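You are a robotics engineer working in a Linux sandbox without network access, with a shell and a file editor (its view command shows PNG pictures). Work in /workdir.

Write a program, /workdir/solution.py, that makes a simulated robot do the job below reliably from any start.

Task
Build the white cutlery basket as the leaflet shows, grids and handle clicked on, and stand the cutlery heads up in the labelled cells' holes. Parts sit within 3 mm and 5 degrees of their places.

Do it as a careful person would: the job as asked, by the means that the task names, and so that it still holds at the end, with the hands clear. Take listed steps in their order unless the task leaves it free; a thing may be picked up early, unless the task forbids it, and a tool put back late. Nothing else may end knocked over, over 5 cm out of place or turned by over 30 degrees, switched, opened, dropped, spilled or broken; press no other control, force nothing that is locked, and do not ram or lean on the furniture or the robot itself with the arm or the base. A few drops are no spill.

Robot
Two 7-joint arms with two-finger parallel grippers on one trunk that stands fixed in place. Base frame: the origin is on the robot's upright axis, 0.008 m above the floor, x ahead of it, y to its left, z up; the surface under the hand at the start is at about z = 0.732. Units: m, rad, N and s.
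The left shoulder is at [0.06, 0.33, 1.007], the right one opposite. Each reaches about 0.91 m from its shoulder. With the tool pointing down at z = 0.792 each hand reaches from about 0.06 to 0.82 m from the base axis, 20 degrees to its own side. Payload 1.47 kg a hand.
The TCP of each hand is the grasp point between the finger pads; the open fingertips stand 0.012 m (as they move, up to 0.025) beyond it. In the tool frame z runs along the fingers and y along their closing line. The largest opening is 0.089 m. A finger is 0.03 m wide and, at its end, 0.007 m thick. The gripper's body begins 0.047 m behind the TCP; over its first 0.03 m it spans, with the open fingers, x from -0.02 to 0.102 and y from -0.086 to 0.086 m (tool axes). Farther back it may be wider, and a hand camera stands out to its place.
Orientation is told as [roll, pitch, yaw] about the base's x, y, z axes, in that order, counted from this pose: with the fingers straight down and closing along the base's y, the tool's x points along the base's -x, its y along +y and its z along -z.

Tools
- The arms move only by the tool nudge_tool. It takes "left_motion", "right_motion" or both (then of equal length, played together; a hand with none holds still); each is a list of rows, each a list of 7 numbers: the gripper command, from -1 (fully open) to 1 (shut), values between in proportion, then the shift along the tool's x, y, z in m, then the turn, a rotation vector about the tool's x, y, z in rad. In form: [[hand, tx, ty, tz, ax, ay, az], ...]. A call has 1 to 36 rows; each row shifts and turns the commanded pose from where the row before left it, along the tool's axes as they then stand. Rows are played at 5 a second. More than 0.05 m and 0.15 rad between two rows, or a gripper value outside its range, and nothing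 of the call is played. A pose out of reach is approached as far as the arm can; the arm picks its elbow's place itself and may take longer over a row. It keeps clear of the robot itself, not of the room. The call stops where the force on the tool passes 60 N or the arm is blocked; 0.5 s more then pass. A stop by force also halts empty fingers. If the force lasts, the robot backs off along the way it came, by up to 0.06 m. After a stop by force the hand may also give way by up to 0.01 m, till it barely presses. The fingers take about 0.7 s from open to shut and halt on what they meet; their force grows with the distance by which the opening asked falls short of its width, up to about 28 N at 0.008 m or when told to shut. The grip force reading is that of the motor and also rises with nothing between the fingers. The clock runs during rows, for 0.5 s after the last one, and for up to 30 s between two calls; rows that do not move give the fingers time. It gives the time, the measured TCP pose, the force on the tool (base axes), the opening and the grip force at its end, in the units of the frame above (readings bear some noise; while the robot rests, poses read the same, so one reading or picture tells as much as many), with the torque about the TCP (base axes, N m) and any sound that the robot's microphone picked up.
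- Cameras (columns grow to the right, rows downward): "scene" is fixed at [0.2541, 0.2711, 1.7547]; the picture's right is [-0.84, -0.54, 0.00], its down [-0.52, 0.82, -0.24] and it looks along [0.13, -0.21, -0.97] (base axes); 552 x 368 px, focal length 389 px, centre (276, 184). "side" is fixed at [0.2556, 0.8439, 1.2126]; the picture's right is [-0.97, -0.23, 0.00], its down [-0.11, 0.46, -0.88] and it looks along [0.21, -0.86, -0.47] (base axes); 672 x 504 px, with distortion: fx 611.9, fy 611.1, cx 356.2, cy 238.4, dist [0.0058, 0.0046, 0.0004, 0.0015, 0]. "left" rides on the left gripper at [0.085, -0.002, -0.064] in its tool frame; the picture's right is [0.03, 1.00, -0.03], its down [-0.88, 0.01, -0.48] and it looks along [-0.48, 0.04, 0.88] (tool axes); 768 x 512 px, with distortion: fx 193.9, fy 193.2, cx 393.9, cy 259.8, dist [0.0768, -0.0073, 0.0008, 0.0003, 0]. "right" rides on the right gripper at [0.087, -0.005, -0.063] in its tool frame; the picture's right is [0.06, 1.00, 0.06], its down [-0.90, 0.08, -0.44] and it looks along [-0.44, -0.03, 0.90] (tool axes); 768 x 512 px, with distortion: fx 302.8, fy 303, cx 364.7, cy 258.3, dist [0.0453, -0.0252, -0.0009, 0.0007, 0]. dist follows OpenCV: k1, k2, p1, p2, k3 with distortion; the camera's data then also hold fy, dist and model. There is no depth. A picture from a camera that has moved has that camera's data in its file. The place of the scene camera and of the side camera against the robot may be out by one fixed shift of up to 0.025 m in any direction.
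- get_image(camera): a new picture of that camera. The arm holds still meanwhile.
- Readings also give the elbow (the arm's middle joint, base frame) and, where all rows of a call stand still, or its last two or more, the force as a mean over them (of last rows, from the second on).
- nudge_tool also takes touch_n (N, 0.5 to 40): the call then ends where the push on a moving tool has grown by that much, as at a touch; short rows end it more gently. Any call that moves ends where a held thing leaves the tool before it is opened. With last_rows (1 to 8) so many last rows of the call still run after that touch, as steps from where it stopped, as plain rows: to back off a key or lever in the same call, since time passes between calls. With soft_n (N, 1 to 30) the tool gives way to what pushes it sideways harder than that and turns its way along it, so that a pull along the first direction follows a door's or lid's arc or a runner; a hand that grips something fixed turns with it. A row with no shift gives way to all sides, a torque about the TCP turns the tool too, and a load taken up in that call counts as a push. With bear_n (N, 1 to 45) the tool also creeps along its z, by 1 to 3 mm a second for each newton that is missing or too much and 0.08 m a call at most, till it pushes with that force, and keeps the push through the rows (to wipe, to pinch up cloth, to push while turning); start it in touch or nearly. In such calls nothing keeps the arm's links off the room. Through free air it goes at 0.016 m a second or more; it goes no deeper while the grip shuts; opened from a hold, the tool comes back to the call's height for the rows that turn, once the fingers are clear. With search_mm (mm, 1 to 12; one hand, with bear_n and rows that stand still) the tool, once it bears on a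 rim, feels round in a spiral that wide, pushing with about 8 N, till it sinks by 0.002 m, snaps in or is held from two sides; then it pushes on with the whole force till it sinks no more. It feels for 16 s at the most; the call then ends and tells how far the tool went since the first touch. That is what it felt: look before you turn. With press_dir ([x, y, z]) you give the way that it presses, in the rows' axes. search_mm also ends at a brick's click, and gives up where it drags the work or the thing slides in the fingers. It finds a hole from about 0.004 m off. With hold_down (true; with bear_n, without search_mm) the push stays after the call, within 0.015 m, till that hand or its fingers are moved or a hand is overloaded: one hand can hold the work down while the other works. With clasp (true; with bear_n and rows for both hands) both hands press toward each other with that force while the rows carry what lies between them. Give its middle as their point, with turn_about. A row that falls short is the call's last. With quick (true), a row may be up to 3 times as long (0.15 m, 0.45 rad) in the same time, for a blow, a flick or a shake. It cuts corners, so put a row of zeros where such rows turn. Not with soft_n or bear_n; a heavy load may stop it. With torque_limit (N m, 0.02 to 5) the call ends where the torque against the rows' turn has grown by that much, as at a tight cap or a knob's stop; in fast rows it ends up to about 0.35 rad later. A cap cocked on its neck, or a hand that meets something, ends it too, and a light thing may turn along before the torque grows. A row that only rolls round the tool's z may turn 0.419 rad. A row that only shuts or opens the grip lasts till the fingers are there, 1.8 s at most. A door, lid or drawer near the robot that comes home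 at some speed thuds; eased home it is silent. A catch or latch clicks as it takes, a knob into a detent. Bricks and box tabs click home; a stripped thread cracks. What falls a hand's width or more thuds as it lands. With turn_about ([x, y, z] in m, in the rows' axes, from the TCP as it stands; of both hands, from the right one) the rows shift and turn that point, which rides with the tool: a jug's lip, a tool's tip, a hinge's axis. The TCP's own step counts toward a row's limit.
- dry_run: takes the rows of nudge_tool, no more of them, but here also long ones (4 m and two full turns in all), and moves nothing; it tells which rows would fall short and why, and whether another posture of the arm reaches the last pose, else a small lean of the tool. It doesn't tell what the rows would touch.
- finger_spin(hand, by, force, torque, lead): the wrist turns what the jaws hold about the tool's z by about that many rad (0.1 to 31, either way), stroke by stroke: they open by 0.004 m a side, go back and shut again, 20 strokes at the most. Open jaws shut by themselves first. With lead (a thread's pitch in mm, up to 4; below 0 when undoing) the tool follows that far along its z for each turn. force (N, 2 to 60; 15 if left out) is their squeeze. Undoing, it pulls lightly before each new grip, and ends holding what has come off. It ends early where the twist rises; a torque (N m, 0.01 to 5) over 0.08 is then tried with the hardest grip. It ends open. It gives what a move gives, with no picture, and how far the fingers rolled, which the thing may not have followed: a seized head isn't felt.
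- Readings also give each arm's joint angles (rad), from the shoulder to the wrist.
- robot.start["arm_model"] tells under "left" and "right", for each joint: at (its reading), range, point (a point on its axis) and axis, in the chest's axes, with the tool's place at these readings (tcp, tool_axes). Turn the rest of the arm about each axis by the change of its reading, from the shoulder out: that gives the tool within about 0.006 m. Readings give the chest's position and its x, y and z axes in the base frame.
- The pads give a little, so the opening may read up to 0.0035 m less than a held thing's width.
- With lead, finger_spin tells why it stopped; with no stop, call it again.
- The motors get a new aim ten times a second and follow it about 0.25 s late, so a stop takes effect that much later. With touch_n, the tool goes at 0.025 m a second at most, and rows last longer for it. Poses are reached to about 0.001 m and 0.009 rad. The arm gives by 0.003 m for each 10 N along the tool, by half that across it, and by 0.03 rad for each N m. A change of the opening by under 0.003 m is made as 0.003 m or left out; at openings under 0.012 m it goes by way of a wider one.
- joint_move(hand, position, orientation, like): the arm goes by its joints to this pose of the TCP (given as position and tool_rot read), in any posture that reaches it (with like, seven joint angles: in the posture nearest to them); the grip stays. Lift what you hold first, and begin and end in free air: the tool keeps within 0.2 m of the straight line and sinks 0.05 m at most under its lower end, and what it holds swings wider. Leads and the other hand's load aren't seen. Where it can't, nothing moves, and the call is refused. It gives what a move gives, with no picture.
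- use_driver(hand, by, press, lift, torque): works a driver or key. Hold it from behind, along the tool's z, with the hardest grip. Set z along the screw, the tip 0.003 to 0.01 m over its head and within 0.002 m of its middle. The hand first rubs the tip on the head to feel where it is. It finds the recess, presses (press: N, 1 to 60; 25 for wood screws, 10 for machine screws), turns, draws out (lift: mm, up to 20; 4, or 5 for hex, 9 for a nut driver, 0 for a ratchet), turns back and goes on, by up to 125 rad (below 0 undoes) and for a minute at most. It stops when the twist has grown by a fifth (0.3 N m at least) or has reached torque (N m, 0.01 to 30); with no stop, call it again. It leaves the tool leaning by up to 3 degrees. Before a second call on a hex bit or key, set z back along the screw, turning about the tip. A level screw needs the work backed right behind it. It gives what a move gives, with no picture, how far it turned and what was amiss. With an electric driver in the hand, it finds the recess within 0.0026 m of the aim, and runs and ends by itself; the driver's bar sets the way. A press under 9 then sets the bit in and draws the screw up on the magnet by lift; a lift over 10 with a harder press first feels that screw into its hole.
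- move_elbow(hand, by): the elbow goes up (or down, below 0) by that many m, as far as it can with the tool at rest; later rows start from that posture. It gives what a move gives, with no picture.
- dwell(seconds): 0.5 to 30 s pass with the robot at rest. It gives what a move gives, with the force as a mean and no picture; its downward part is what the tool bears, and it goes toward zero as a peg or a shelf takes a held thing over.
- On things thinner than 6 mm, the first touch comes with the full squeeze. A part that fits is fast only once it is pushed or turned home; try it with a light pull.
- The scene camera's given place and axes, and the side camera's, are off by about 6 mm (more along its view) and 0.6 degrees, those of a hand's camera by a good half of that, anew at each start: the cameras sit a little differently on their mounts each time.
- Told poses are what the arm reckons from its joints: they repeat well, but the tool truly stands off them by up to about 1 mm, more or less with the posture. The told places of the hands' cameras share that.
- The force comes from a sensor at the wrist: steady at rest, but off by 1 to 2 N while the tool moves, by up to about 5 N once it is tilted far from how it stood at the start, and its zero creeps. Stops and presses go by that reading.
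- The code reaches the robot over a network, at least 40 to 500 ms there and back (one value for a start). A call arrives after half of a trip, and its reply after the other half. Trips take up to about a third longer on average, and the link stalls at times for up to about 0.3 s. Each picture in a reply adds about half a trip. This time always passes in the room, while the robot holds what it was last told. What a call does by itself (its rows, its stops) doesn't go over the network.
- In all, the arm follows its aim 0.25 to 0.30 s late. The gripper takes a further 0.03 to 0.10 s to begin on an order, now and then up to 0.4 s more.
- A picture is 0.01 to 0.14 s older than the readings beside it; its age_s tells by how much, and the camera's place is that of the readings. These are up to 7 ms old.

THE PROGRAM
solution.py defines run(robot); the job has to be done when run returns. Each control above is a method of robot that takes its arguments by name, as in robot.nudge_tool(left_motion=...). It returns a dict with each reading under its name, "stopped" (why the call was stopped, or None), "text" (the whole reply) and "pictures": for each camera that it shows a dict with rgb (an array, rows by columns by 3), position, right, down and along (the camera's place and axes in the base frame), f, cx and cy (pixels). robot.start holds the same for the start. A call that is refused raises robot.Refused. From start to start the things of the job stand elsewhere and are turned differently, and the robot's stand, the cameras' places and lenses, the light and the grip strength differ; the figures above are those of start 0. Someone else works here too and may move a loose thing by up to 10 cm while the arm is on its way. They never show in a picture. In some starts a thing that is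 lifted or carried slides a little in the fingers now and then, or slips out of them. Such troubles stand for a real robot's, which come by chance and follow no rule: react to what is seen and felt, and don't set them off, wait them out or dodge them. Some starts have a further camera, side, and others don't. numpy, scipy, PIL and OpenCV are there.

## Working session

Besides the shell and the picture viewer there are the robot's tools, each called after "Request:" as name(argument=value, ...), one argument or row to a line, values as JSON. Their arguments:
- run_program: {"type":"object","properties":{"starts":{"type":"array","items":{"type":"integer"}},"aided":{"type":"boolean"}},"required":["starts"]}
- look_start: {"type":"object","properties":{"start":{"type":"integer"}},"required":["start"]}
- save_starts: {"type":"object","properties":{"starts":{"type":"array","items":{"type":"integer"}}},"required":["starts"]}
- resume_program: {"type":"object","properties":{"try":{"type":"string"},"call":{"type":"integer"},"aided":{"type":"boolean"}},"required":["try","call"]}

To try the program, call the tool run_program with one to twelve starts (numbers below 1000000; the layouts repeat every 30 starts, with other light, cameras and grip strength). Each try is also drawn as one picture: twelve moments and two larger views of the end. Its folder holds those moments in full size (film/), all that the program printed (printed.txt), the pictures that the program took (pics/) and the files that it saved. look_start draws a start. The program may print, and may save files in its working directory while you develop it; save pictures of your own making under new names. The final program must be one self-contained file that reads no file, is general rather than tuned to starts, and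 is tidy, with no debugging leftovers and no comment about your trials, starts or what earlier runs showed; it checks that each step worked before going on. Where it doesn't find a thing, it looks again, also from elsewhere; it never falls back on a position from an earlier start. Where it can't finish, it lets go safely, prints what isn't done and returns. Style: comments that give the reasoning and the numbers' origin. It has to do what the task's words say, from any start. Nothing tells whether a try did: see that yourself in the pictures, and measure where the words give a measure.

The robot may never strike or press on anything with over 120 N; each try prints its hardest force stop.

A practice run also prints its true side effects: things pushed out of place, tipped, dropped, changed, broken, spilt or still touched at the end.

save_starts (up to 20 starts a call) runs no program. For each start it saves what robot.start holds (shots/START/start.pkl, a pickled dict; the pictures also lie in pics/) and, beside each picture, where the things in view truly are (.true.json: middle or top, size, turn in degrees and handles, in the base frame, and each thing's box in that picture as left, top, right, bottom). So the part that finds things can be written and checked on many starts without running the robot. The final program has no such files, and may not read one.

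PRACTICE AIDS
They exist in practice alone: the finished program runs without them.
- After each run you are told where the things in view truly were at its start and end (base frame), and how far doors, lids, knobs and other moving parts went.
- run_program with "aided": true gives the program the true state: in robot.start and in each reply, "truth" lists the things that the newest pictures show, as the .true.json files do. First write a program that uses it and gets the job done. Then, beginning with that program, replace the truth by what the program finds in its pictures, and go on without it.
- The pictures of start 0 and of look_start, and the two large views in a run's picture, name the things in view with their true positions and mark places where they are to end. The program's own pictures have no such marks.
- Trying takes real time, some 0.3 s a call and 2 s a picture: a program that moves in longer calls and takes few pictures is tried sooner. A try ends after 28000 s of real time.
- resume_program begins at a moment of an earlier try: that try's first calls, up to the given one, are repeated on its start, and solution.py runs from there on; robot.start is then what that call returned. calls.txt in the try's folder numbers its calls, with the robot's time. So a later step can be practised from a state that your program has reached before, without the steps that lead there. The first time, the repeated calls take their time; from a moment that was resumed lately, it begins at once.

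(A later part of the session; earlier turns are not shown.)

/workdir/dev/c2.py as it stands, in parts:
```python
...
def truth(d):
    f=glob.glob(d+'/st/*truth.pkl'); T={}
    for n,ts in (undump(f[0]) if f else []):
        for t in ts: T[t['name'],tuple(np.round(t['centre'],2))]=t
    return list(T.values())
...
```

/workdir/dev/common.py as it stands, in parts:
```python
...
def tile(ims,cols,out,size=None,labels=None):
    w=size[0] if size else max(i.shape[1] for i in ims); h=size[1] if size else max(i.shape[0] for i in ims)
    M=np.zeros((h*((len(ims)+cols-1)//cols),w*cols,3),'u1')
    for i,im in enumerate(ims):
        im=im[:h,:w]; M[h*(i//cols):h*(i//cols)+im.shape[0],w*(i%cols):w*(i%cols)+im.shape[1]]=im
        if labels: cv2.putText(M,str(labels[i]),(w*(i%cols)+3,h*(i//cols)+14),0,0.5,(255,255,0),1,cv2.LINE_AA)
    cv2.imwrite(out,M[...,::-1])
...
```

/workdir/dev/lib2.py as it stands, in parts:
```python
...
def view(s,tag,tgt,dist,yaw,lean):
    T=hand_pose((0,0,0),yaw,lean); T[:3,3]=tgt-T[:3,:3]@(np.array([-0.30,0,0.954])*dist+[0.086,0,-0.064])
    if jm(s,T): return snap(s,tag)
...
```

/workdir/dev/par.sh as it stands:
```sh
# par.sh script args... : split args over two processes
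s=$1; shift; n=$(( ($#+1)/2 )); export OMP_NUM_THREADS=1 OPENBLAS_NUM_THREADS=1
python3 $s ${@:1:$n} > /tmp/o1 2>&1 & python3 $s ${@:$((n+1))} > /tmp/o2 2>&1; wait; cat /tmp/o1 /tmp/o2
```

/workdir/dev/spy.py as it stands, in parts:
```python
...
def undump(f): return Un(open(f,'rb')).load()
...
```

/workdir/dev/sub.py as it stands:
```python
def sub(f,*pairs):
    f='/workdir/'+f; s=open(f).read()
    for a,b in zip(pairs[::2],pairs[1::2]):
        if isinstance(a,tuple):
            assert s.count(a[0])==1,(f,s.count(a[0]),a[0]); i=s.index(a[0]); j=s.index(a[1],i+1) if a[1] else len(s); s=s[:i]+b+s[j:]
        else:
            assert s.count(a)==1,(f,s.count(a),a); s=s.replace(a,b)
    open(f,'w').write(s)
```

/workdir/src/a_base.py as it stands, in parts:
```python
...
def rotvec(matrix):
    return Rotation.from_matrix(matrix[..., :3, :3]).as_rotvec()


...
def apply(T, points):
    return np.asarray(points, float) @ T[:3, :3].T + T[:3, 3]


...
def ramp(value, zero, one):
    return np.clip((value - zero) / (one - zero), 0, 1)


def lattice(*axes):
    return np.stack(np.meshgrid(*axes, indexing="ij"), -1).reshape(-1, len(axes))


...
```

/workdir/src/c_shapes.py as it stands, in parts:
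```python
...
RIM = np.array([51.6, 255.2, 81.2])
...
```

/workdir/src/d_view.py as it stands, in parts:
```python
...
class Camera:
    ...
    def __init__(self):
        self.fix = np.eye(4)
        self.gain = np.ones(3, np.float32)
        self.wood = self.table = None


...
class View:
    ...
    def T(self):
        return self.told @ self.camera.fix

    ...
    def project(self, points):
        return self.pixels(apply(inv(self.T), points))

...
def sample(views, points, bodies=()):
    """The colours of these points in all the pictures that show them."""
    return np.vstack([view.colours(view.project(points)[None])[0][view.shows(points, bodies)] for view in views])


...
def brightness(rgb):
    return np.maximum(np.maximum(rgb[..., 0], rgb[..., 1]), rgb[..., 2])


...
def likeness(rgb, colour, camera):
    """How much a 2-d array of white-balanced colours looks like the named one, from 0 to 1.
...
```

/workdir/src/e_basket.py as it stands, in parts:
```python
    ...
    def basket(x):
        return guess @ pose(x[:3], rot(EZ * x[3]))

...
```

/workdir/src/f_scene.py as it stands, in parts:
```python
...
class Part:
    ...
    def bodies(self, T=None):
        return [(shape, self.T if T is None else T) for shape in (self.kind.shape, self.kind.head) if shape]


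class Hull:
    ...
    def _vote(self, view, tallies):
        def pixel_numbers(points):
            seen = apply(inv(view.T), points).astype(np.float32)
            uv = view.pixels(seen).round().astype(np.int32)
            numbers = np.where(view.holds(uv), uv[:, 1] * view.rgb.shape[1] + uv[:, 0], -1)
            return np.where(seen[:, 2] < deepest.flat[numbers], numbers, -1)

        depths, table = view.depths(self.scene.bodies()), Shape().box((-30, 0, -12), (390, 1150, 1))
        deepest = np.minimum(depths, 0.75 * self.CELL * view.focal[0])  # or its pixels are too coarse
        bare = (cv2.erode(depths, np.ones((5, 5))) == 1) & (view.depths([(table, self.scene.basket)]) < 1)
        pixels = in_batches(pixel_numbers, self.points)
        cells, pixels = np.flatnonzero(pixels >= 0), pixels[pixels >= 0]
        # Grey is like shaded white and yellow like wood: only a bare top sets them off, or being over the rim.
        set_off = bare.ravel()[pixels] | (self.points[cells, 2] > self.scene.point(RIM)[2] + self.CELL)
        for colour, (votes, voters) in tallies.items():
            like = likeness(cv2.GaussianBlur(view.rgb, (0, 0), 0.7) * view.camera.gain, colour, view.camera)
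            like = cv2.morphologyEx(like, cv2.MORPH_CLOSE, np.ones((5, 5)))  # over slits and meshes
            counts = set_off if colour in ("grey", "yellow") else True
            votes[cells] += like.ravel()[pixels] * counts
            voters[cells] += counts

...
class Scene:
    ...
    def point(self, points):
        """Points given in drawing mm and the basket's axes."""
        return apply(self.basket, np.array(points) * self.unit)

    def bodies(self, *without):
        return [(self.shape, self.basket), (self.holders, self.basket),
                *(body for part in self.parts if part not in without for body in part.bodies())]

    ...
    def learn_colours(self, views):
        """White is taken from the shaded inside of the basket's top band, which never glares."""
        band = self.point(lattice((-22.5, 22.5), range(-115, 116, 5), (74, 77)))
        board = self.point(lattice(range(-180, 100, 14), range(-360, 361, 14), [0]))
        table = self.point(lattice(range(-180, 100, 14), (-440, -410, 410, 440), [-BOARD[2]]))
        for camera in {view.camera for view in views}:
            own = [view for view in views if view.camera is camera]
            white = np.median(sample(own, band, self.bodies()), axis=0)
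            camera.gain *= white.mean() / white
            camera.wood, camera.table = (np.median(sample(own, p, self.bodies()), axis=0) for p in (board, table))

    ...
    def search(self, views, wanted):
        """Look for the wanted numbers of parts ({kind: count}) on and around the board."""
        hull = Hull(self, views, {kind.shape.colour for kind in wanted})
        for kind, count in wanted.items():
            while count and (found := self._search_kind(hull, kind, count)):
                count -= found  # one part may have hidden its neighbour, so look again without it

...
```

Request:
run_program(
  starts=[0,2,3,7,8,10,11,13],
  aided=true,
)

```text
start 0: the program ran to its end; ended at 258 s after 166 calls; force stops 0; side effects: none; picture: runs/036_start0/film.png
truly, at the start (base frame, m): grey divider middle [0.427, 0.234, 0.781], turned -92.0 degrees; grey divider middle [0.425, 0.191, 0.781], turned -92.0 degrees; blue fork middle [0.399, -0.142, 0.76], turned -92.0 degrees; blue fork middle [0.395, -0.249, 0.76], turned -92.0 degrees; red spoon middle [0.391, -0.285, 0.76], turned -92.0 degrees; red spoon middle [0.396, -0.178, 0.76], turned -92.0 degrees; yellow teaspoon middle [0.38, -0.213, 0.76], turned -92.0 degrees; yellow teaspoon middle [0.375, -0.32, 0.76], turned -92.0 degrees; teal grid middle [0.298, 0.371, 0.752], turned 136.0 degrees; teal grid middle [0.334, 0.148, 0.752], turned 74.0 degrees; teal grid middle [0.467, 0.33, 0.752], turned 8.0 degrees; teal handle middle [0.543, 0.259, 0.792], turned 50.0 degrees; white cutlery basket middle [0.463, 0.02, 0.783], turned -92.0 degrees; cutlery basket board middle [0.418, 0.021, 0.748], turned -92.0 degrees; basket leaflet middle [0.744, 0.058, 0.865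], turned -105.0 degrees
truly, at the end (base frame, m): grey divider middle [0.465, -0.018, 0.842], turned 88.0 degrees; grey divider middle [0.468, 0.061, 0.842], turned -92.0 degrees; blue fork middle [0.399, -0.142, 0.76], turned -92.0 degrees; blue fork middle [0.395, -0.249, 0.76], turned -92.0 degrees; red spoon middle [0.391, -0.285, 0.76], turned -92.0 degrees; red spoon middle [0.396, -0.178, 0.76], turned -92.0 degrees; yellow teaspoon middle [0.38, -0.213, 0.76], turned -92.0 degrees; yellow teaspoon middle [0.375, -0.32, 0.76], turned -92.0 degrees; teal grid middle [0.298, 0.371, 0.752], turned 136.0 degrees; teal grid middle [0.334, 0.148, 0.752], turned 74.0 degrees; teal grid middle [0.467, 0.33, 0.752], turned 8.0 degrees; teal handle middle [0.543, 0.259, 0.792], turned 50.0 degrees; white cutlery basket middle [0.463, 0.02, 0.783], turned -92.0 degrees; cutlery basket board middle [0.418, 0.021, 0.748], turned -92.0 degrees; basket leaflet middle [0.744, 0.058, 0.865], turned -105.0 degrees

start 2: the program ran to its end; ended at 319 s after 164 calls; force stops 0; side effects: none; picture: runs/036_start2/film.png
truly, at the start (base frame, m): grey divider middle [0.395, 0.28, 0.78], turned -89.0 degrees; grey divider middle [0.396, 0.237, 0.78], turned -89.0 degrees; blue fork middle [0.39, -0.101, 0.759], turned -89.0 degrees; blue fork middle [0.392, -0.21, 0.759], turned -89.0 degrees; red spoon middle [0.39, -0.246, 0.759], turned -89.0 degrees; red spoon middle [0.388, -0.138, 0.759], turned -89.0 degrees; yellow teaspoon middle [0.374, -0.174, 0.759], turned -89.0 degrees; yellow teaspoon middle [0.376, -0.282, 0.759], turned -89.0 degrees; teal grid middle [0.312, 0.299, 0.75], turned 117.0 degrees; teal grid middle [0.299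, 0.193, 0.75], turned 96.0 degrees; teal grid middle [0.418, 0.34, 0.75], turned -75.0 degrees; teal handle middle [0.503, 0.315, 0.791], turned 112.0 degrees; white cutlery basket middle [0.444, 0.066, 0.782], turned -89.0 degrees; cutlery basket board middle [0.399, 0.065, 0.747], turned -89.0 degrees; basket leaflet middle [0.71, 0.101, 0.863], turned -95.0 degrees
truly, at the end (base frame, m): grey divider middle [0.288, 0.063, 0.744], turned -112.0 degrees; grey divider middle [0.352, 0.109, 0.764], turned 92.0 degrees; blue fork middle [0.39, -0.101, 0.759], turned -89.0 degrees; blue fork middle [0.392, -0.21, 0.759], turned -89.0 degrees; red spoon middle [0.39, -0.246, 0.759], turned -89.0 degrees; red spoon middle [0.388, -0.138, 0.759], turned -89.0 degrees; yellow teaspoon middle [0.374, -0.174, 0.759], turned -89.0 degrees; yellow teaspoon middle [0.376, -0.282, 0.759], turned -89.0 degrees; teal grid middle [0.312, 0.299, 0.75], turned 117.0 degrees; teal grid middle [0.299, 0.193, 0.75], turned 96.0 degrees; teal grid middle [0.418, 0.34, 0.75], turned -75.0 degrees; teal handle middle [0.503, 0.315, 0.791], turned 112.0 degrees; white cutlery basket middle [0.444, 0.066, 0.782], turned -89.0 degrees; cutlery basket board middle [0.399, 0.065, 0.747], turned -89.0 degrees; basket leaflet middle [0.71, 0.101, 0.863], turned -95.0 degrees

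start 3: the program ran to its end; ended at 273 s after 162 calls; force stops 0; side effects: none; picture: runs/036_start3/film.png
truly, at the start (base frame, m): grey divider middle [0.416, 0.282, 0.781], turned -85.0 degrees; grey divider middle [0.42, 0.239, 0.781], turned -85.0 degrees; blue fork middle [0.435, -0.111, 0.759], turned -85.0 degrees; blue fork middle [0.444, -0.222, 0.759], turned -85.0 degrees; red spoon middle [0.445, -0.26, 0.759], turned -85.0 degrees; red spoon middle [0.436, -0.148, 0.759], turned -85.0 degrees; yellow teaspoon middle [0.424, -0.186, 0.759], turned -85.0 degrees; yellow teaspoon middle [0.447, -0.299, 0.759], turned -86.0 degrees; teal grid middle [0.318, 0.407, 0.751], turned -84.0 degrees; teal grid middle [0.305, -0.006, 0.751], turned 128.0 degrees; teal grid middle [0.415, 0.42, 0.751], turned 39.0 degrees; teal handle middle [0.52, 0.358, 0.793], turned -176.0 degrees; white cutlery basket middle [0.481, 0.066, 0.784], turned -85.0 degrees; cutlery basket board middle [0.434, 0.062, 0.747], turned -85.0 degrees; basket leaflet middle [0.744, 0.015, 0.863], turned -83.0 degrees
truly, at the end (base frame, m): grey divider middle [0.382, 0.029, 0.765], turned -86.0 degrees; grey divider middle [0.47, 0.109, 0.785], turned -85.0 degrees; blue fork middle [0.435, -0.111, 0.759], turned -85.0 degrees; blue fork middle [0.444, -0.222, 0.759], turned -85.0 degrees; red spoon middle [0.445, -0.26, 0.759], turned -85.0 degrees; red spoon middle [0.436, -0.148, 0.759], turned -85.0 degrees; yellow teaspoon middle [0.424, -0.186, 0.759], turned -85.0 degrees; yellow teaspoon middle [0.447, -0.298, 0.759], turned -86.0 degrees; teal grid middle [0.318, 0.407, 0.751], turned -84.0 degrees; teal grid middle [0.305, -0.006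, 0.751], turned 128.0 degrees; teal grid middle [0.415, 0.42, 0.751], turned 39.0 degrees; teal handle middle [0.52, 0.358, 0.793], turned -176.0 degrees; white cutlery basket middle [0.481, 0.066, 0.784], turned -85.0 degrees; cutlery basket board middle [0.434, 0.062, 0.747], turned -85.0 degrees; basket leaflet middle [0.744, 0.015, 0.863], turned -83.0 degrees

start 7: the program ran to its end; ended at 303 s after 169 calls; force stops 0; side effects: none; picture: runs/036_start7/film.png
truly, at the start (base frame, m): grey divider middle [0.529, 0.217, 0.794], turned -98.0 degrees; grey divider middle [0.523, 0.189, 0.794], turned -94.0 degrees; blue fork middle [0.485, -0.139, 0.773], turned -94.0 degrees; blue fork middle [0.477, -0.244, 0.773], turned -94.0 degrees; red spoon middle [0.473, -0.279, 0.773], turned -94.0 degrees; red spoon middle [0.481, -0.174, 0.773], turned -94.0 degrees; yellow teaspoon middle [0.464, -0.208, 0.773], turned -94.0 degrees; yellow teaspoon middle [0.468, -0.314, 0.773], turned -96.0 degrees; teal grid middle [0.422, 0.407, 0.762], turned 103.0 degrees; teal grid middle [0.413, 0.253, 0.765], turned 106.0 degrees; teal grid middle [0.552, 0.316, 0.765], turned 66.0 degrees; teal handle middle [0.622, 0.27, 0.805], turned -134.0 degrees; white cutlery basket middle [0.554, 0.018, 0.796], turned -94.0 degrees; cutlery basket board middle [0.51, 0.022, 0.762], turned -94.0 degrees
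truly, at the end (base frame, m): grey divider middle [0.694, -0.047, 0.748], turned -49.0 degrees; grey divider middle [0.682, 0.098, 0.755], turned -4.0 degrees; blue fork middle [0.485, -0.139, 0.773], turned -94.0 degrees; blue fork middle [0.477, -0.244, 0.773], turned -94.0 degrees; red spoon middle [0.473, -0.279, 0.773], turned -94.0 degrees; red spoon middle [0.481, -0.174, 0.773], turned -94.0 degrees; yellow teaspoon middle [0.464, -0.208, 0.773], turned -94.0 degrees; yellow teaspoon middle [0.468, -0.314, 0.773], turned -96.0 degrees; teal grid middle [0.422, 0.407, 0.762], turned 103.0 degrees; teal grid middle [0.413, 0.253, 0.765], turned 106.0 degrees; teal grid middle [0.552, 0.316, 0.765], turned 66.0 degrees; teal handle middle [0.622, 0.27, 0.805], turned -134.0 degrees; white cutlery basket middle [0.554, 0.018, 0.796], turned -94.0 degrees; cutlery basket board middle [0.51, 0.022, 0.762], turned -94.0 degrees; basket leaflet middle [0.821, 0.031, 0.878], turned -82.0 degrees

start 8: the program ran to its end; ended at 282 s after 152 calls; force stops 0; side effects: none; picture: runs/036_start8/film.png
truly, at the start (base frame, m): grey divider middle [0.435, 0.181, 0.783], turned -94.0 degrees; grey divider middle [0.432, 0.14, 0.783], turned -94.0 degrees; blue fork middle [0.396, -0.191, 0.762], turned -94.0 degrees; blue fork middle [0.389, -0.297, 0.762], turned -94.0 degrees; red spoon middle [0.384, -0.332, 0.762], turned -94.0 degrees; red spoon middle [0.392, -0.226, 0.762], turned -94.0 degrees; yellow teaspoon middle [0.375, -0.261, 0.762], turned -94.0 degrees; yellow teaspoon middle [0.367, -0.367, 0.762], turned -94.0 degrees; teal grid middle [0.364, 0.314, 0.754], turned -175.0 degrees; teal grid middle [0.29, 0.119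, 0.754], turned -66.0 degrees; teal grid middle [0.471, 0.289, 0.754], turned 166.0 degrees; teal handle middle [0.525, 0.224, 0.793], turned -179.0 degrees; white cutlery basket middle [0.464, -0.032, 0.785], turned -94.0 degrees; cutlery basket board middle [0.42, -0.029, 0.75], turned -94.0 degrees
truly, at the end (base frame, m): grey divider middle [0.337, 0.047, 0.747], turned 127.0 degrees; grey divider middle [0.576, -0.142, 0.743], turned -4.0 degrees; blue fork middle [0.396, -0.191, 0.762], turned -94.0 degrees; blue fork middle [0.389, -0.297, 0.762], turned -94.0 degrees; red spoon middle [0.384, -0.332, 0.762], turned -94.0 degrees; red spoon middle [0.392, -0.226, 0.762], turned -94.0 degrees; yellow teaspoon middle [0.375, -0.261, 0.762], turned -94.0 degrees; yellow teaspoon middle [0.367, -0.367, 0.762], turned -94.0 degrees; teal grid middle [0.364, 0.314, 0.754], turned -175.0 degrees; teal grid middle [0.29, 0.119, 0.754], turned -66.0 degrees; teal grid middle [0.471, 0.289, 0.754], turned 166.0 degrees; teal handle middle [0.525, 0.224, 0.793], turned -179.0 degrees; white cutlery basket middle [0.464, -0.032, 0.785], turned -94.0 degrees; cutlery basket board middle [0.42, -0.029, 0.75], turned -94.0 degrees; basket leaflet middle [0.736, 0.0, 0.867], turned -101.0 degrees

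start 10: the program ran to its end; ended at 285 s after 164 calls; force stops 0; side effects: none; picture: runs/036_start10/film.png
truly, at the start (base frame, m): grey divider middle [0.519, 0.19, 0.786], turned -94.0 degrees; grey divider middle [0.516, 0.146, 0.786], turned -94.0 degrees; blue fork middle [0.476, -0.198, 0.764], turned -94.0 degrees; blue fork middle [0.467, -0.309, 0.764], turned -94.0 degrees; red spoon middle [0.462, -0.346, 0.764], turned -94.0 degrees; red spoon middle [0.471, -0.235, 0.764], turned -94.0 degrees; yellow teaspoon middle [0.443, -0.269, 0.764], turned -94.0 degrees; yellow teaspoon middle [0.445, -0.381, 0.764], turned -94.0 degrees; teal grid middle [0.396, 0.272, 0.756], turned -139.0 degrees; teal grid middle [0.417, 0.103, 0.756], turned 124.0 degrees; teal grid middle [0.508, 0.329, 0.756], turned -114.0 degrees; teal handle middle [0.625, 0.213, 0.797], turned 116.0 degrees; white cutlery basket middle [0.548, -0.033, 0.789], turned -94.0 degrees; cutlery basket board middle [0.502, -0.03, 0.752], turned -94.0 degrees
truly, at the end (base frame, m): grey divider middle [0.549, -0.074, 0.849], turned 87.0 degrees; grey divider middle [0.456, 0.016, 0.77], turned -94.0 degrees; blue fork middle [0.476, -0.198, 0.764], turned -94.0 degrees; blue fork middle [0.467, -0.309, 0.764], turned -94.0 degrees; red spoon middle [0.462, -0.345, 0.764], turned -94.0 degrees; red spoon middle [0.471, -0.235, 0.764], turned -94.0 degrees; yellow teaspoon middle [0.443, -0.269, 0.764], turned -94.0 degrees; yellow teaspoon middle [0.445, -0.381, 0.764], turned -94.0 degrees; teal grid middle [0.396, 0.272, 0.756], turned -139.0 degrees; teal grid middle [0.417, 0.103, 0.756], turned 124.0 degrees; teal grid middle [0.508, 0.329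, 0.756], turned -114.0 degrees; teal handle middle [0.625, 0.213, 0.797], turned 116.0 degrees; white cutlery basket middle [0.548, -0.033, 0.789], turned -94.0 degrees; cutlery basket board middle [0.502, -0.03, 0.752], turned -94.0 degrees; basket leaflet middle [0.842, -0.019, 0.868], turned -89.0 degrees

start 11: the program ran to its end; ended at 281 s after 152 calls; force stops 0; side effects: none; picture: runs/036_start11/film.png
truly, at the start (base frame, m): grey divider middle [0.44, 0.363, 0.795], turned -85.0 degrees; grey divider middle [0.444, 0.319, 0.795], turned -85.0 degrees; blue fork middle [0.461, -0.035, 0.772], turned -85.0 degrees; blue fork middle [0.471, -0.148, 0.772], turned -85.0 degrees; red spoon middle [0.472, -0.185, 0.772], turned -85.0 degrees; red spoon middle [0.462, -0.073, 0.772], turned -85.0 degrees; yellow teaspoon middle [0.433, -0.111, 0.77], turned -85.0 degrees; yellow teaspoon middle [0.46, -0.224, 0.772], turned -85.0 degrees; teal grid middle [0.327, 0.494, 0.764], turned 131.0 degrees; teal grid middle [0.302, 0.285, 0.764], turned -83.0 degrees; teal grid middle [0.46, 0.433, 0.764], turned -9.0 degrees; teal handle middle [0.563, 0.408, 0.806], turned -118.0 degrees; white cutlery basket middle [0.506, 0.144, 0.797], turned -85.0 degrees; cutlery basket board middle [0.459, 0.139, 0.76], turned -85.0 degrees; basket leaflet middle [0.764, 0.115, 0.876], turned -79.0 degrees
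truly, at the end (base frame, m): grey divider middle [0.502, 0.109, 0.774], turned 5.0 degrees; grey divider middle [0.615, 0.143, 0.757], turned 166.0 degrees; blue fork middle [0.461, -0.035, 0.772], turned -85.0 degrees; blue fork middle [0.471, -0.148, 0.772], turned -85.0 degrees; red spoon middle [0.472, -0.185, 0.772], turned -85.0 degrees; red spoon middle [0.462, -0.073, 0.772], turned -85.0 degrees; yellow teaspoon middle [0.433, -0.111, 0.77], turned -85.0 degrees; yellow teaspoon middle [0.46, -0.224, 0.772], turned -85.0 degrees; teal grid middle [0.327, 0.494, 0.764], turned 131.0 degrees; teal grid middle [0.302, 0.285, 0.764], turned -83.0 degrees; teal grid middle [0.46, 0.433, 0.764], turned -9.0 degrees; teal handle middle [0.563, 0.408, 0.806], turned -118.0 degrees; white cutlery basket middle [0.506, 0.143, 0.797], turned -85.0 degrees; cutlery basket board middle [0.459, 0.139, 0.76], turned -85.0 degrees; basket leaflet middle [0.764, 0.115, 0.876], turned -79.0 degrees

start 13: the program ran to its end; ended at 254 s after 159 calls; force stops 0; side effects: none; picture: runs/036_start13/film.png
truly, at the start (base frame, m): grey divider middle [0.636, 0.145, 0.791], turned -93.0 degrees; grey divider middle [0.634, 0.102, 0.791], turned -93.0 degrees; blue fork middle [0.606, -0.232, 0.77], turned -93.0 degrees; blue fork middle [0.601, -0.339, 0.77], turned -93.0 degrees; red spoon middle [0.598, -0.375, 0.77], turned -93.0 degrees; red spoon middle [0.603, -0.268, 0.77], turned -93.0 degrees; yellow teaspoon middle [0.587, -0.303, 0.77], turned -93.0 degrees; yellow teaspoon middle [0.582, -0.41, 0.77], turned -93.0 degrees; teal grid middle [0.51, 0.146, 0.762], turned 139.0 degrees; teal grid middle [0.651, 0.328, 0.753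], turned 167.0 degrees; teal grid middle [0.642, 0.232, 0.762], turned 116.0 degrees; teal handle middle [0.734, 0.206, 0.802], turned 45.0 degrees; white cutlery basket middle [0.671, -0.07, 0.793], turned -93.0 degrees; cutlery basket board middle [0.626, -0.068, 0.758], turned -93.0 degrees
truly, at the end (base frame, m): grey divider middle [0.673, -0.103, 0.852], turned -93.0 degrees; grey divider middle [0.676, -0.019, 0.852], turned -91.0 degrees; blue fork middle [0.606, -0.232, 0.77], turned -93.0 degrees; blue fork middle [0.601, -0.339, 0.77], turned -93.0 degrees; red spoon middle [0.598, -0.375, 0.77], turned -93.0 degrees; red spoon middle [0.603, -0.268, 0.77], turned -93.0 degrees; yellow teaspoon middle [0.587, -0.303, 0.77], turned -93.0 degrees; yellow teaspoon middle [0.582, -0.41, 0.77], turned -93.0 degrees; teal grid middle [0.51, 0.146, 0.762], turned 139.0 degrees; teal grid middle [0.651, 0.328, 0.753], turned 167.0 degrees; teal grid middle [0.642, 0.232, 0.762], turned 116.0 degrees; teal handle middle [0.734, 0.206, 0.802], turned 45.0 degrees; white cutlery basket middle [0.671, -0.07, 0.793], turned -93.0 degrees; cutlery basket board middle [0.626, -0.068, 0.758], turned -93.0 degrees; basket leaflet middle [0.936, -0.098, 0.875], turned -79.0 degrees
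```

```bash
cd /workdir && cat > dev/t59.py <<'EOF'
exec(open('dev/c2.py').read())
ims=[]
for d in sorted(glob.glob('runs/036_*')):
    f=sorted(glob.glob(d+'/st/*search.pkl'))[-1]; S,V,w=undump(f); T={}
    for m,x in undump(glob.glob(d+'/st/*truth.pkl')[0]):
        if m>=V[0].n:
            for t in x:
                if 'divider' in t['name']: T[tuple((apply(inv(S.basket),t['centre'])*1000).round().astype(int).tolist())]=(t.get('tilt'),round(t['yaw']+90-np.degrees(rotvec(S.basket)[2])))
    print(d[9:],[l.split()[3] for l in open(d+'/trace.txt') if 'DROP' in l],T,[os.path.basename(g)[:3] for g in sorted(glob.glob(d+'/st/*search.pkl'))[1:]])
    v=V[-4]; u=v.project(S.point([0,0,60])[None])[0].astype(int); ims.append(v.rgb[max(0,u[1]-110):u[1]+110,max(0,u[0]-165):u[0]+165].astype('u1'))
tile(ims,4,'v/a.png',(330,220))
EOF
python3 dev/t59.py
```

```text
start0 ['7.0', '10.67'] {(11, -37, 99): (58, 180), (11, 42, 99): (62, 0)} ['113', '162']
start10 ['27.12', '8.93'] {(11, -40, 101): (51, 181), (-89, 42, 22): (90, 0)} ['113', '160']
start11 ['21.44', '26.12'] {(0, -34, 20): (90, 90), (115, -10, 3): (90, 251)} ['105', '152']
start13 ['24.44', '19.47'] {(10, -33, 98): (69, 0), (10, 51, 98): (69, 2)} ['112', '159']
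start2 ['38.02', '34.9'] {(-150, 0, 2): (90, -23), (-85, 45, 22): (90, 181)} ['114', '160']
start3 ['1.93', '33.43'] {(-94, -28, 23): (90, -1), (0, 44, 43): (0, 0)} ['115', '158']
start7 ['16.0', '12.48'] {(151, -54, -7): (90, 45), (128, 90, 0): (87, 90)} ['113', '165']
start8 ['31.87', '11.06'] {(-126, 70, 1): (90, 221), (126, -101, -3): (88, 90)} ['108', '152']
```

View /workdir/v/a.png

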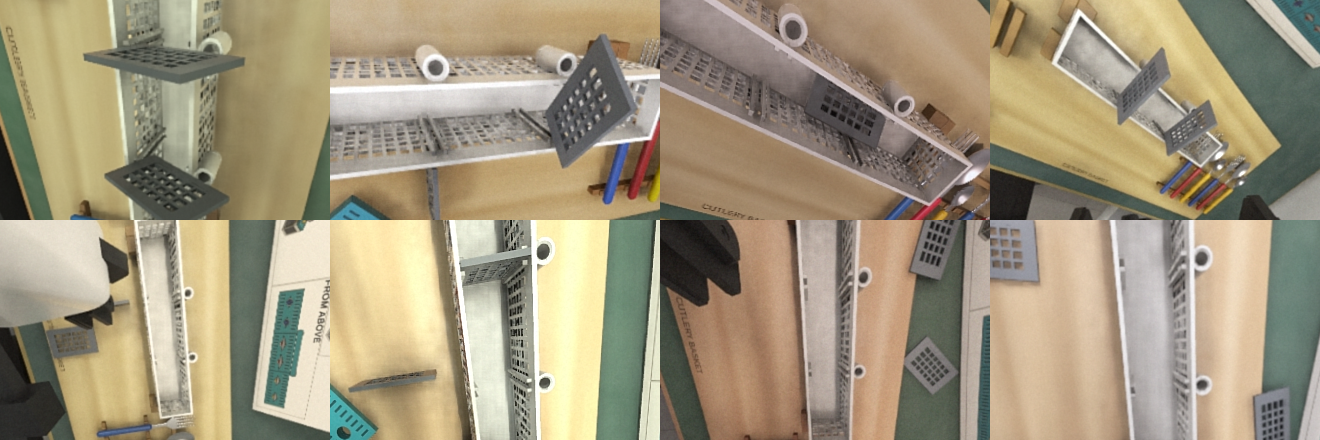

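```bash
cd /workdir && for d in runs/036_*; do ls $d/st/*search.pkl | tail -1; done > /tmp/drops; bash dev/par.sh dev/t58.py $(cat /tmp/drops)
```

```text
036_start0/st/162 0/2 tries 26 5s
036_start10/st/160 1/2 div q0.93 e1.1 tries 53 11s
036_start11/st/152 2/2 div q0.91 e0.6 div q0.61 e76.2 tries 52 10s
036_start13/st/159 1/2 div q0.64 e40.4 tries 53 22s
036_start2/st/160 2/2 div q0.86 e0.7 div q0.85 e0.7 tries 2 4s
036_start3/st/158 1/2 div q0.78 e126.8 tries 53 10s
036_start7/st/165 1/2 div q0.83 e1.8 tries 53 8s
036_start8/st/152 2/2 div q0.92 e0.9 div q0.93 e0.8 tries 2 3s
```

```bash
cd /workdir && cat > /tmp/e.py <<'EOF'
from sub import sub
sub('src/f_scene.py',
("        # Grey is like shaded white and yellow like wood","            like = cv2.morph"),
'''        # Grey is like shaded white and yellow like wood, so they count against a bare top or over the rim
        # only. There, grey counts in full where it is darker than the basket.
        set_off = bare.ravel()[pixels] | (self.points[cells, 2] > self.scene.point(RIM)[2])
        rgb = cv2.GaussianBlur(view.rgb, (0, 0), 0.7) * view.camera.gain
        for colour, (votes, voters) in tallies.items():
            like = likeness(rgb, colour, view.camera)
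            if colour == "grey":
                like *= np.maximum(bare, ramp(brightness(rgb) / view.camera.white, 1.0, 0.7).clip(0.4))
''',
"            camera.gain *= white.mean() / white\n","            camera.white = white.mean()\n            camera.gain *= camera.white / white\n")
sub('src/d_view.py',"self.wood = self.table = None","self.white = self.wood = self.table = None")
sub('dev/t58.py',"    tr=glob","""    S0,V0,_=undump(sorted(glob.glob(d+'/st/*search.pkl'))[0]); band = S0.point(lattice((-22.5, 22.5), range(-115, 116, 5), (74, 77)))
    for v in V: v.camera.white=np.median(sample([u for u in V0[:8] if u.hand==v.hand],band,S0.bodies()),axis=0).mean()
    tr=glob""")
EOF
PYTHONPATH=dev python3 /tmp/e.py; V=5 bash dev/par.sh dev/t58.py $(head -4 /tmp/drops) 036_start7:165 035_start9:125
```

```text
036_start0/st/162 0/2 tries 26 6s
    [ 10.4 -37.2 119.9] tilt5 yaw-3 -> [ 14.4 -37.  115.9] tilt1 yaw-2 0.39
    [ 21.9 -37.  117.3] tilt3 yaw177 -> [ 22.5 -36.7 116.3] tilt1 yaw179 0.40
    [-235.1 -136.2   81.6] tilt90 yaw1 -> [-233.4 -136.7   83.6] tilt90 yaw-47 0.06
    [-205.1 -155.1   82.7] tilt90 yaw110 -> [-204.5 -156.1   84.4] tilt91 yaw103 0.07
    [-224.  -147.1   84.4] tilt90 yaw3 -> [-225.5 -146.5   83.7] tilt85 yaw62 0.08
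036_start10/st/160 2/2 div q0.73 e12.8 div q0.93 e0.8 tries 32 9s
    [-75.6  43.2  23.2] tilt90 yaw-6 -> [-75.8  43.   23. ] tilt90 yaw-4 0.73
    [ 15.9 -40.4 122.1] tilt1 yaw-4 -> [ 16.1 -40.8 118.8] tilt1 yaw-1 0.36
    [ 29.8 -39.9 121.7] tilt3 yaw176 -> [ 32.  -40.1 119.3] tilt1 yaw177 0.37
    [-249.5 -141.4   85. ] tilt91 yaw9 -> [-251.4 -143.2   83.4] tilt93 yaw-38 0.11
    [-257.8 -123.7   86.1] tilt91 yaw-48 -> [-256.3 -122.7   88. ] tilt82 yaw-118 0.07
036_start11/st/152 0/2 tries 26 5s
    [-196.5  118.4  101.7] tilt61 yaw-136 -> [-197.5  122.   100.3] tilt64 yaw-130 0.16
    [-240.7 -154.2   86.9] tilt91 yaw-84 -> [-243.9 -158.2   81.9] tilt88 yaw-59 0.10
    [-194.9  115.8  105.4] tilt61 yaw-130 -> [-186.1  111.9  112.2] tilt66 yaw-116 0.24
    [-208.3  114.7   87.7] tilt89 yaw103 -> [-211.1  118.4   81.2] tilt85 yaw144 0.16
    [-232.7 -131.3   87. ] tilt88 yaw-17 -> [-231.3 -130.    87.5] tilt91 yaw45 0.06
036_start13/st/159 2/2 div q0.64 e40.4 div q0.63 e22.4 tries 7 5s
    [ 12.2  50.3 101.8] tilt92 yaw-178 -> [  9.8  50.  100.5] tilt78 yaw180 0.36
    [-125.1  -22.4  158.8] tilt5 yaw94 -> [-126.5  -33.1  158.5] tilt14 yaw99 0.16
    [-131.3   -9.9  141.9] tilt3 yaw127 -> [-132.    -7.2  144.8] tilt3 yaw128 0.11
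    [-1.8 77.9 82.7] tilt88 yaw16 -> [ 0.3 85.  78.3] tilt90 yaw-10 0.64
    [-139.3   -6.4  142.8] tilt5 yaw-1 -> [-137.3   -8.   142.8] tilt2 yaw-2 0.08
036_start7/st/165 1/2 div q0.83 e1.8 tries 53 10s
    [130.7  91.4  -2.4] tilt94 yaw90 -> [128.8  89.1  -1.3] tilt94 yaw90 0.83
    [111.   63.3  40. ] tilt7 yaw88 -> [112.8  66.2  38.1] tilt2 yaw89 0.35
    [129.  -45.5  38.2] tilt4 yaw146 -> [130.1 -46.1  36.8] tilt3 yaw147 0.30
    [123.8  69.4  36.7] tilt5 yaw115 -> [123.6  68.3  37.9] tilt5 yaw121 0.30
    [123.1  66.5  34.9] tilt3 yaw124 -> [123.7  66.7  33.3] tilt4 yaw124 0.30
035_start9/st/125 0/1 tries 26 6s
    [ -8.6  13.3 160.1] tilt3 yaw9 -> [ -7.4  13.7 156.7] tilt1 yaw8 0.29
    [  4.   13.2 145.5] tilt3 yaw-161 -> [  2.1  11.9 145.2] tilt5 yaw-155 0.27
    [ 23.7 -28.5 121.5] tilt2 yaw14 -> [ 22.5 -28.7 122.4] tilt5 yaw12 0.34
    [  1.9  13.6 126.8] tilt6 yaw-167 -> [  0.1  13.  124.7] tilt6 yaw-163 0.34
    [-190.9  270.9   13.4] tilt96 yaw102 -> [-188.4  266.3   18.8] tilt92 yaw101 0.29
```

```bash
cd /workdir && ls src old dev | head -120 && wc -l src/*.py && diff -u old/src6/f_scene.py src/f_scene.py; diff -u old/src6/d_view.py src/d_view.py
```

```text
dev:
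c003.pkl
c2.py
common.py
e1.py
e10.py
e11.py
e12.py
e13.py
e2.py
e20.py
e3.py
e4.py
e5.py
e6.py
e7.py
e8.py
e9.py
k0.py
k1.py
k2.py
layouts.py
lib0.py
lib1.py
lib2.py
mk.sh
mont.py
ortho0.py
par.sh
rs.sh
spy.py
sub.py
t1.py
t10.py
t11.py
t12.py
t13.py
t14.py
t15.py
t16.py
t17.py
t18.py
t19.py
t2.py
t20.py
t21.py
t22.py
t23.py
t24.py
t25.py
t26.py
t27.py
t28.py
t29.py
t3.py
t30.py
t31.py
t32.py
t4.py
t40.py
t41.py
t42.py
t43.py
t44.py
t45.py
t46.py
t47.py
t48.py
t49.py
t5.py
t50.py
t51.py
t52.py
t53.py
t54.py
t55.py
t56.py
t57.py
t58.py
t59.py
t6.py
t7.py
t8.py
t9.py
th.py
tr.sh

old:
src1
src5
src6

src:
a_base.py
b_kin.py
c_shapes.py
d_view.py
e_basket.py
f_scene.py
g_arm.py
h_rig.py
i_plan.py
j_fit.py
k_job.py
   108 src/a_base.py
    63 src/b_kin.py
   346 src/c_shapes.py
   233 src/d_view.py
    97 src/e_basket.py
   262 src/f_scene.py
   132 src/g_arm.py
   229 src/h_rig.py
   114 src/i_plan.py
   224 src/j_fit.py
   307 src/k_job.py
  2115 total
--- old/src6/f_scene.py	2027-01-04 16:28:51.045279043 +0000
+++ src/f_scene.py	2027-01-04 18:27:09.563360835 +0000
@@ -27,7 +27,7 @@
 
     def __init__(self, scene, views, colours):
         self.scene, self.views, self.filled = scene, views, None
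-        self.frame, self.cells = scene.basket @ shift(-0.26, -0.55, -0.014), (142, 376, 45)
+        self.frame, self.cells = scene.basket @ shift(-0.26, -0.55, -0.014), (142, 376, 50)
         self.points = in_batches(lambda index: apply(self.frame, index * self.CELL).astype(np.float32),
                                  lattice(*(np.arange(count, dtype=np.int16) for count in self.cells)))
         tallies = {colour: np.zeros((2, len(self.points)), np.float16) for colour in colours}
@@ -47,11 +47,16 @@
         bare = (cv2.erode(depths, np.ones((5, 5))) == 1) & (view.depths([(table, self.scene.basket)]) < 1)
         pixels = in_batches(pixel_numbers, self.points)
         cells, pixels = np.flatnonzero(pixels >= 0), pixels[pixels >= 0]
+        # Grey is like shaded white and yellow like wood, so they count against a bare top or over the rim
+        # only. There, grey counts in full where it is darker than the basket.
+        set_off = bare.ravel()[pixels] | (self.points[cells, 2] > self.scene.point(RIM)[2])
+        rgb = cv2.GaussianBlur(view.rgb, (0, 0), 0.7) * view.camera.gain
         for colour, (votes, voters) in tallies.items():
-            like = likeness(cv2.GaussianBlur(view.rgb, (0, 0), 0.7) * view.camera.gain, colour, view.camera)
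+            like = likeness(rgb, colour, view.camera)
+            if colour == "grey":
+                like *= np.maximum(bare, ramp(brightness(rgb) / view.camera.white, 1.0, 0.7).clip(0.4))
             like = cv2.morphologyEx(like, cv2.MORPH_CLOSE, np.ones((5, 5)))  # over slits and meshes
-            # Grey is like shaded white and yellow like wood: only a bare top sets them off.
-            counts = bare.ravel()[pixels] if colour in ("grey", "yellow") else True
+            counts = set_off if colour in ("grey", "yellow") else True
             votes[cells] += like.ravel()[pixels] * counts
             voters[cells] += counts
 
@@ -172,7 +177,8 @@
         for camera in {view.camera for view in views}:
             own = [view for view in views if view.camera is camera]
             white = np.median(sample(own, band, self.bodies()), axis=0)
-            camera.gain *= white.mean() / white
+            camera.white = white.mean()
+            camera.gain *= camera.white / white
             camera.wood, camera.table = (np.median(sample(own, p, self.bodies()), axis=0) for p in (board, table))
 
     def read_labels(self, views):
--- old/src6/d_view.py	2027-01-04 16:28:51.045224703 +0000
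+++ src/d_view.py	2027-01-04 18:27:09.563929995 +0000
@@ -15,7 +15,7 @@
     def __init__(self):
         self.fix = np.eye(4)
         self.gain = np.ones(3, np.float32)
-        self.wood = self.table = None
+        self.white = self.wood = self.table = None
 
 
 def told_place(picture):
```

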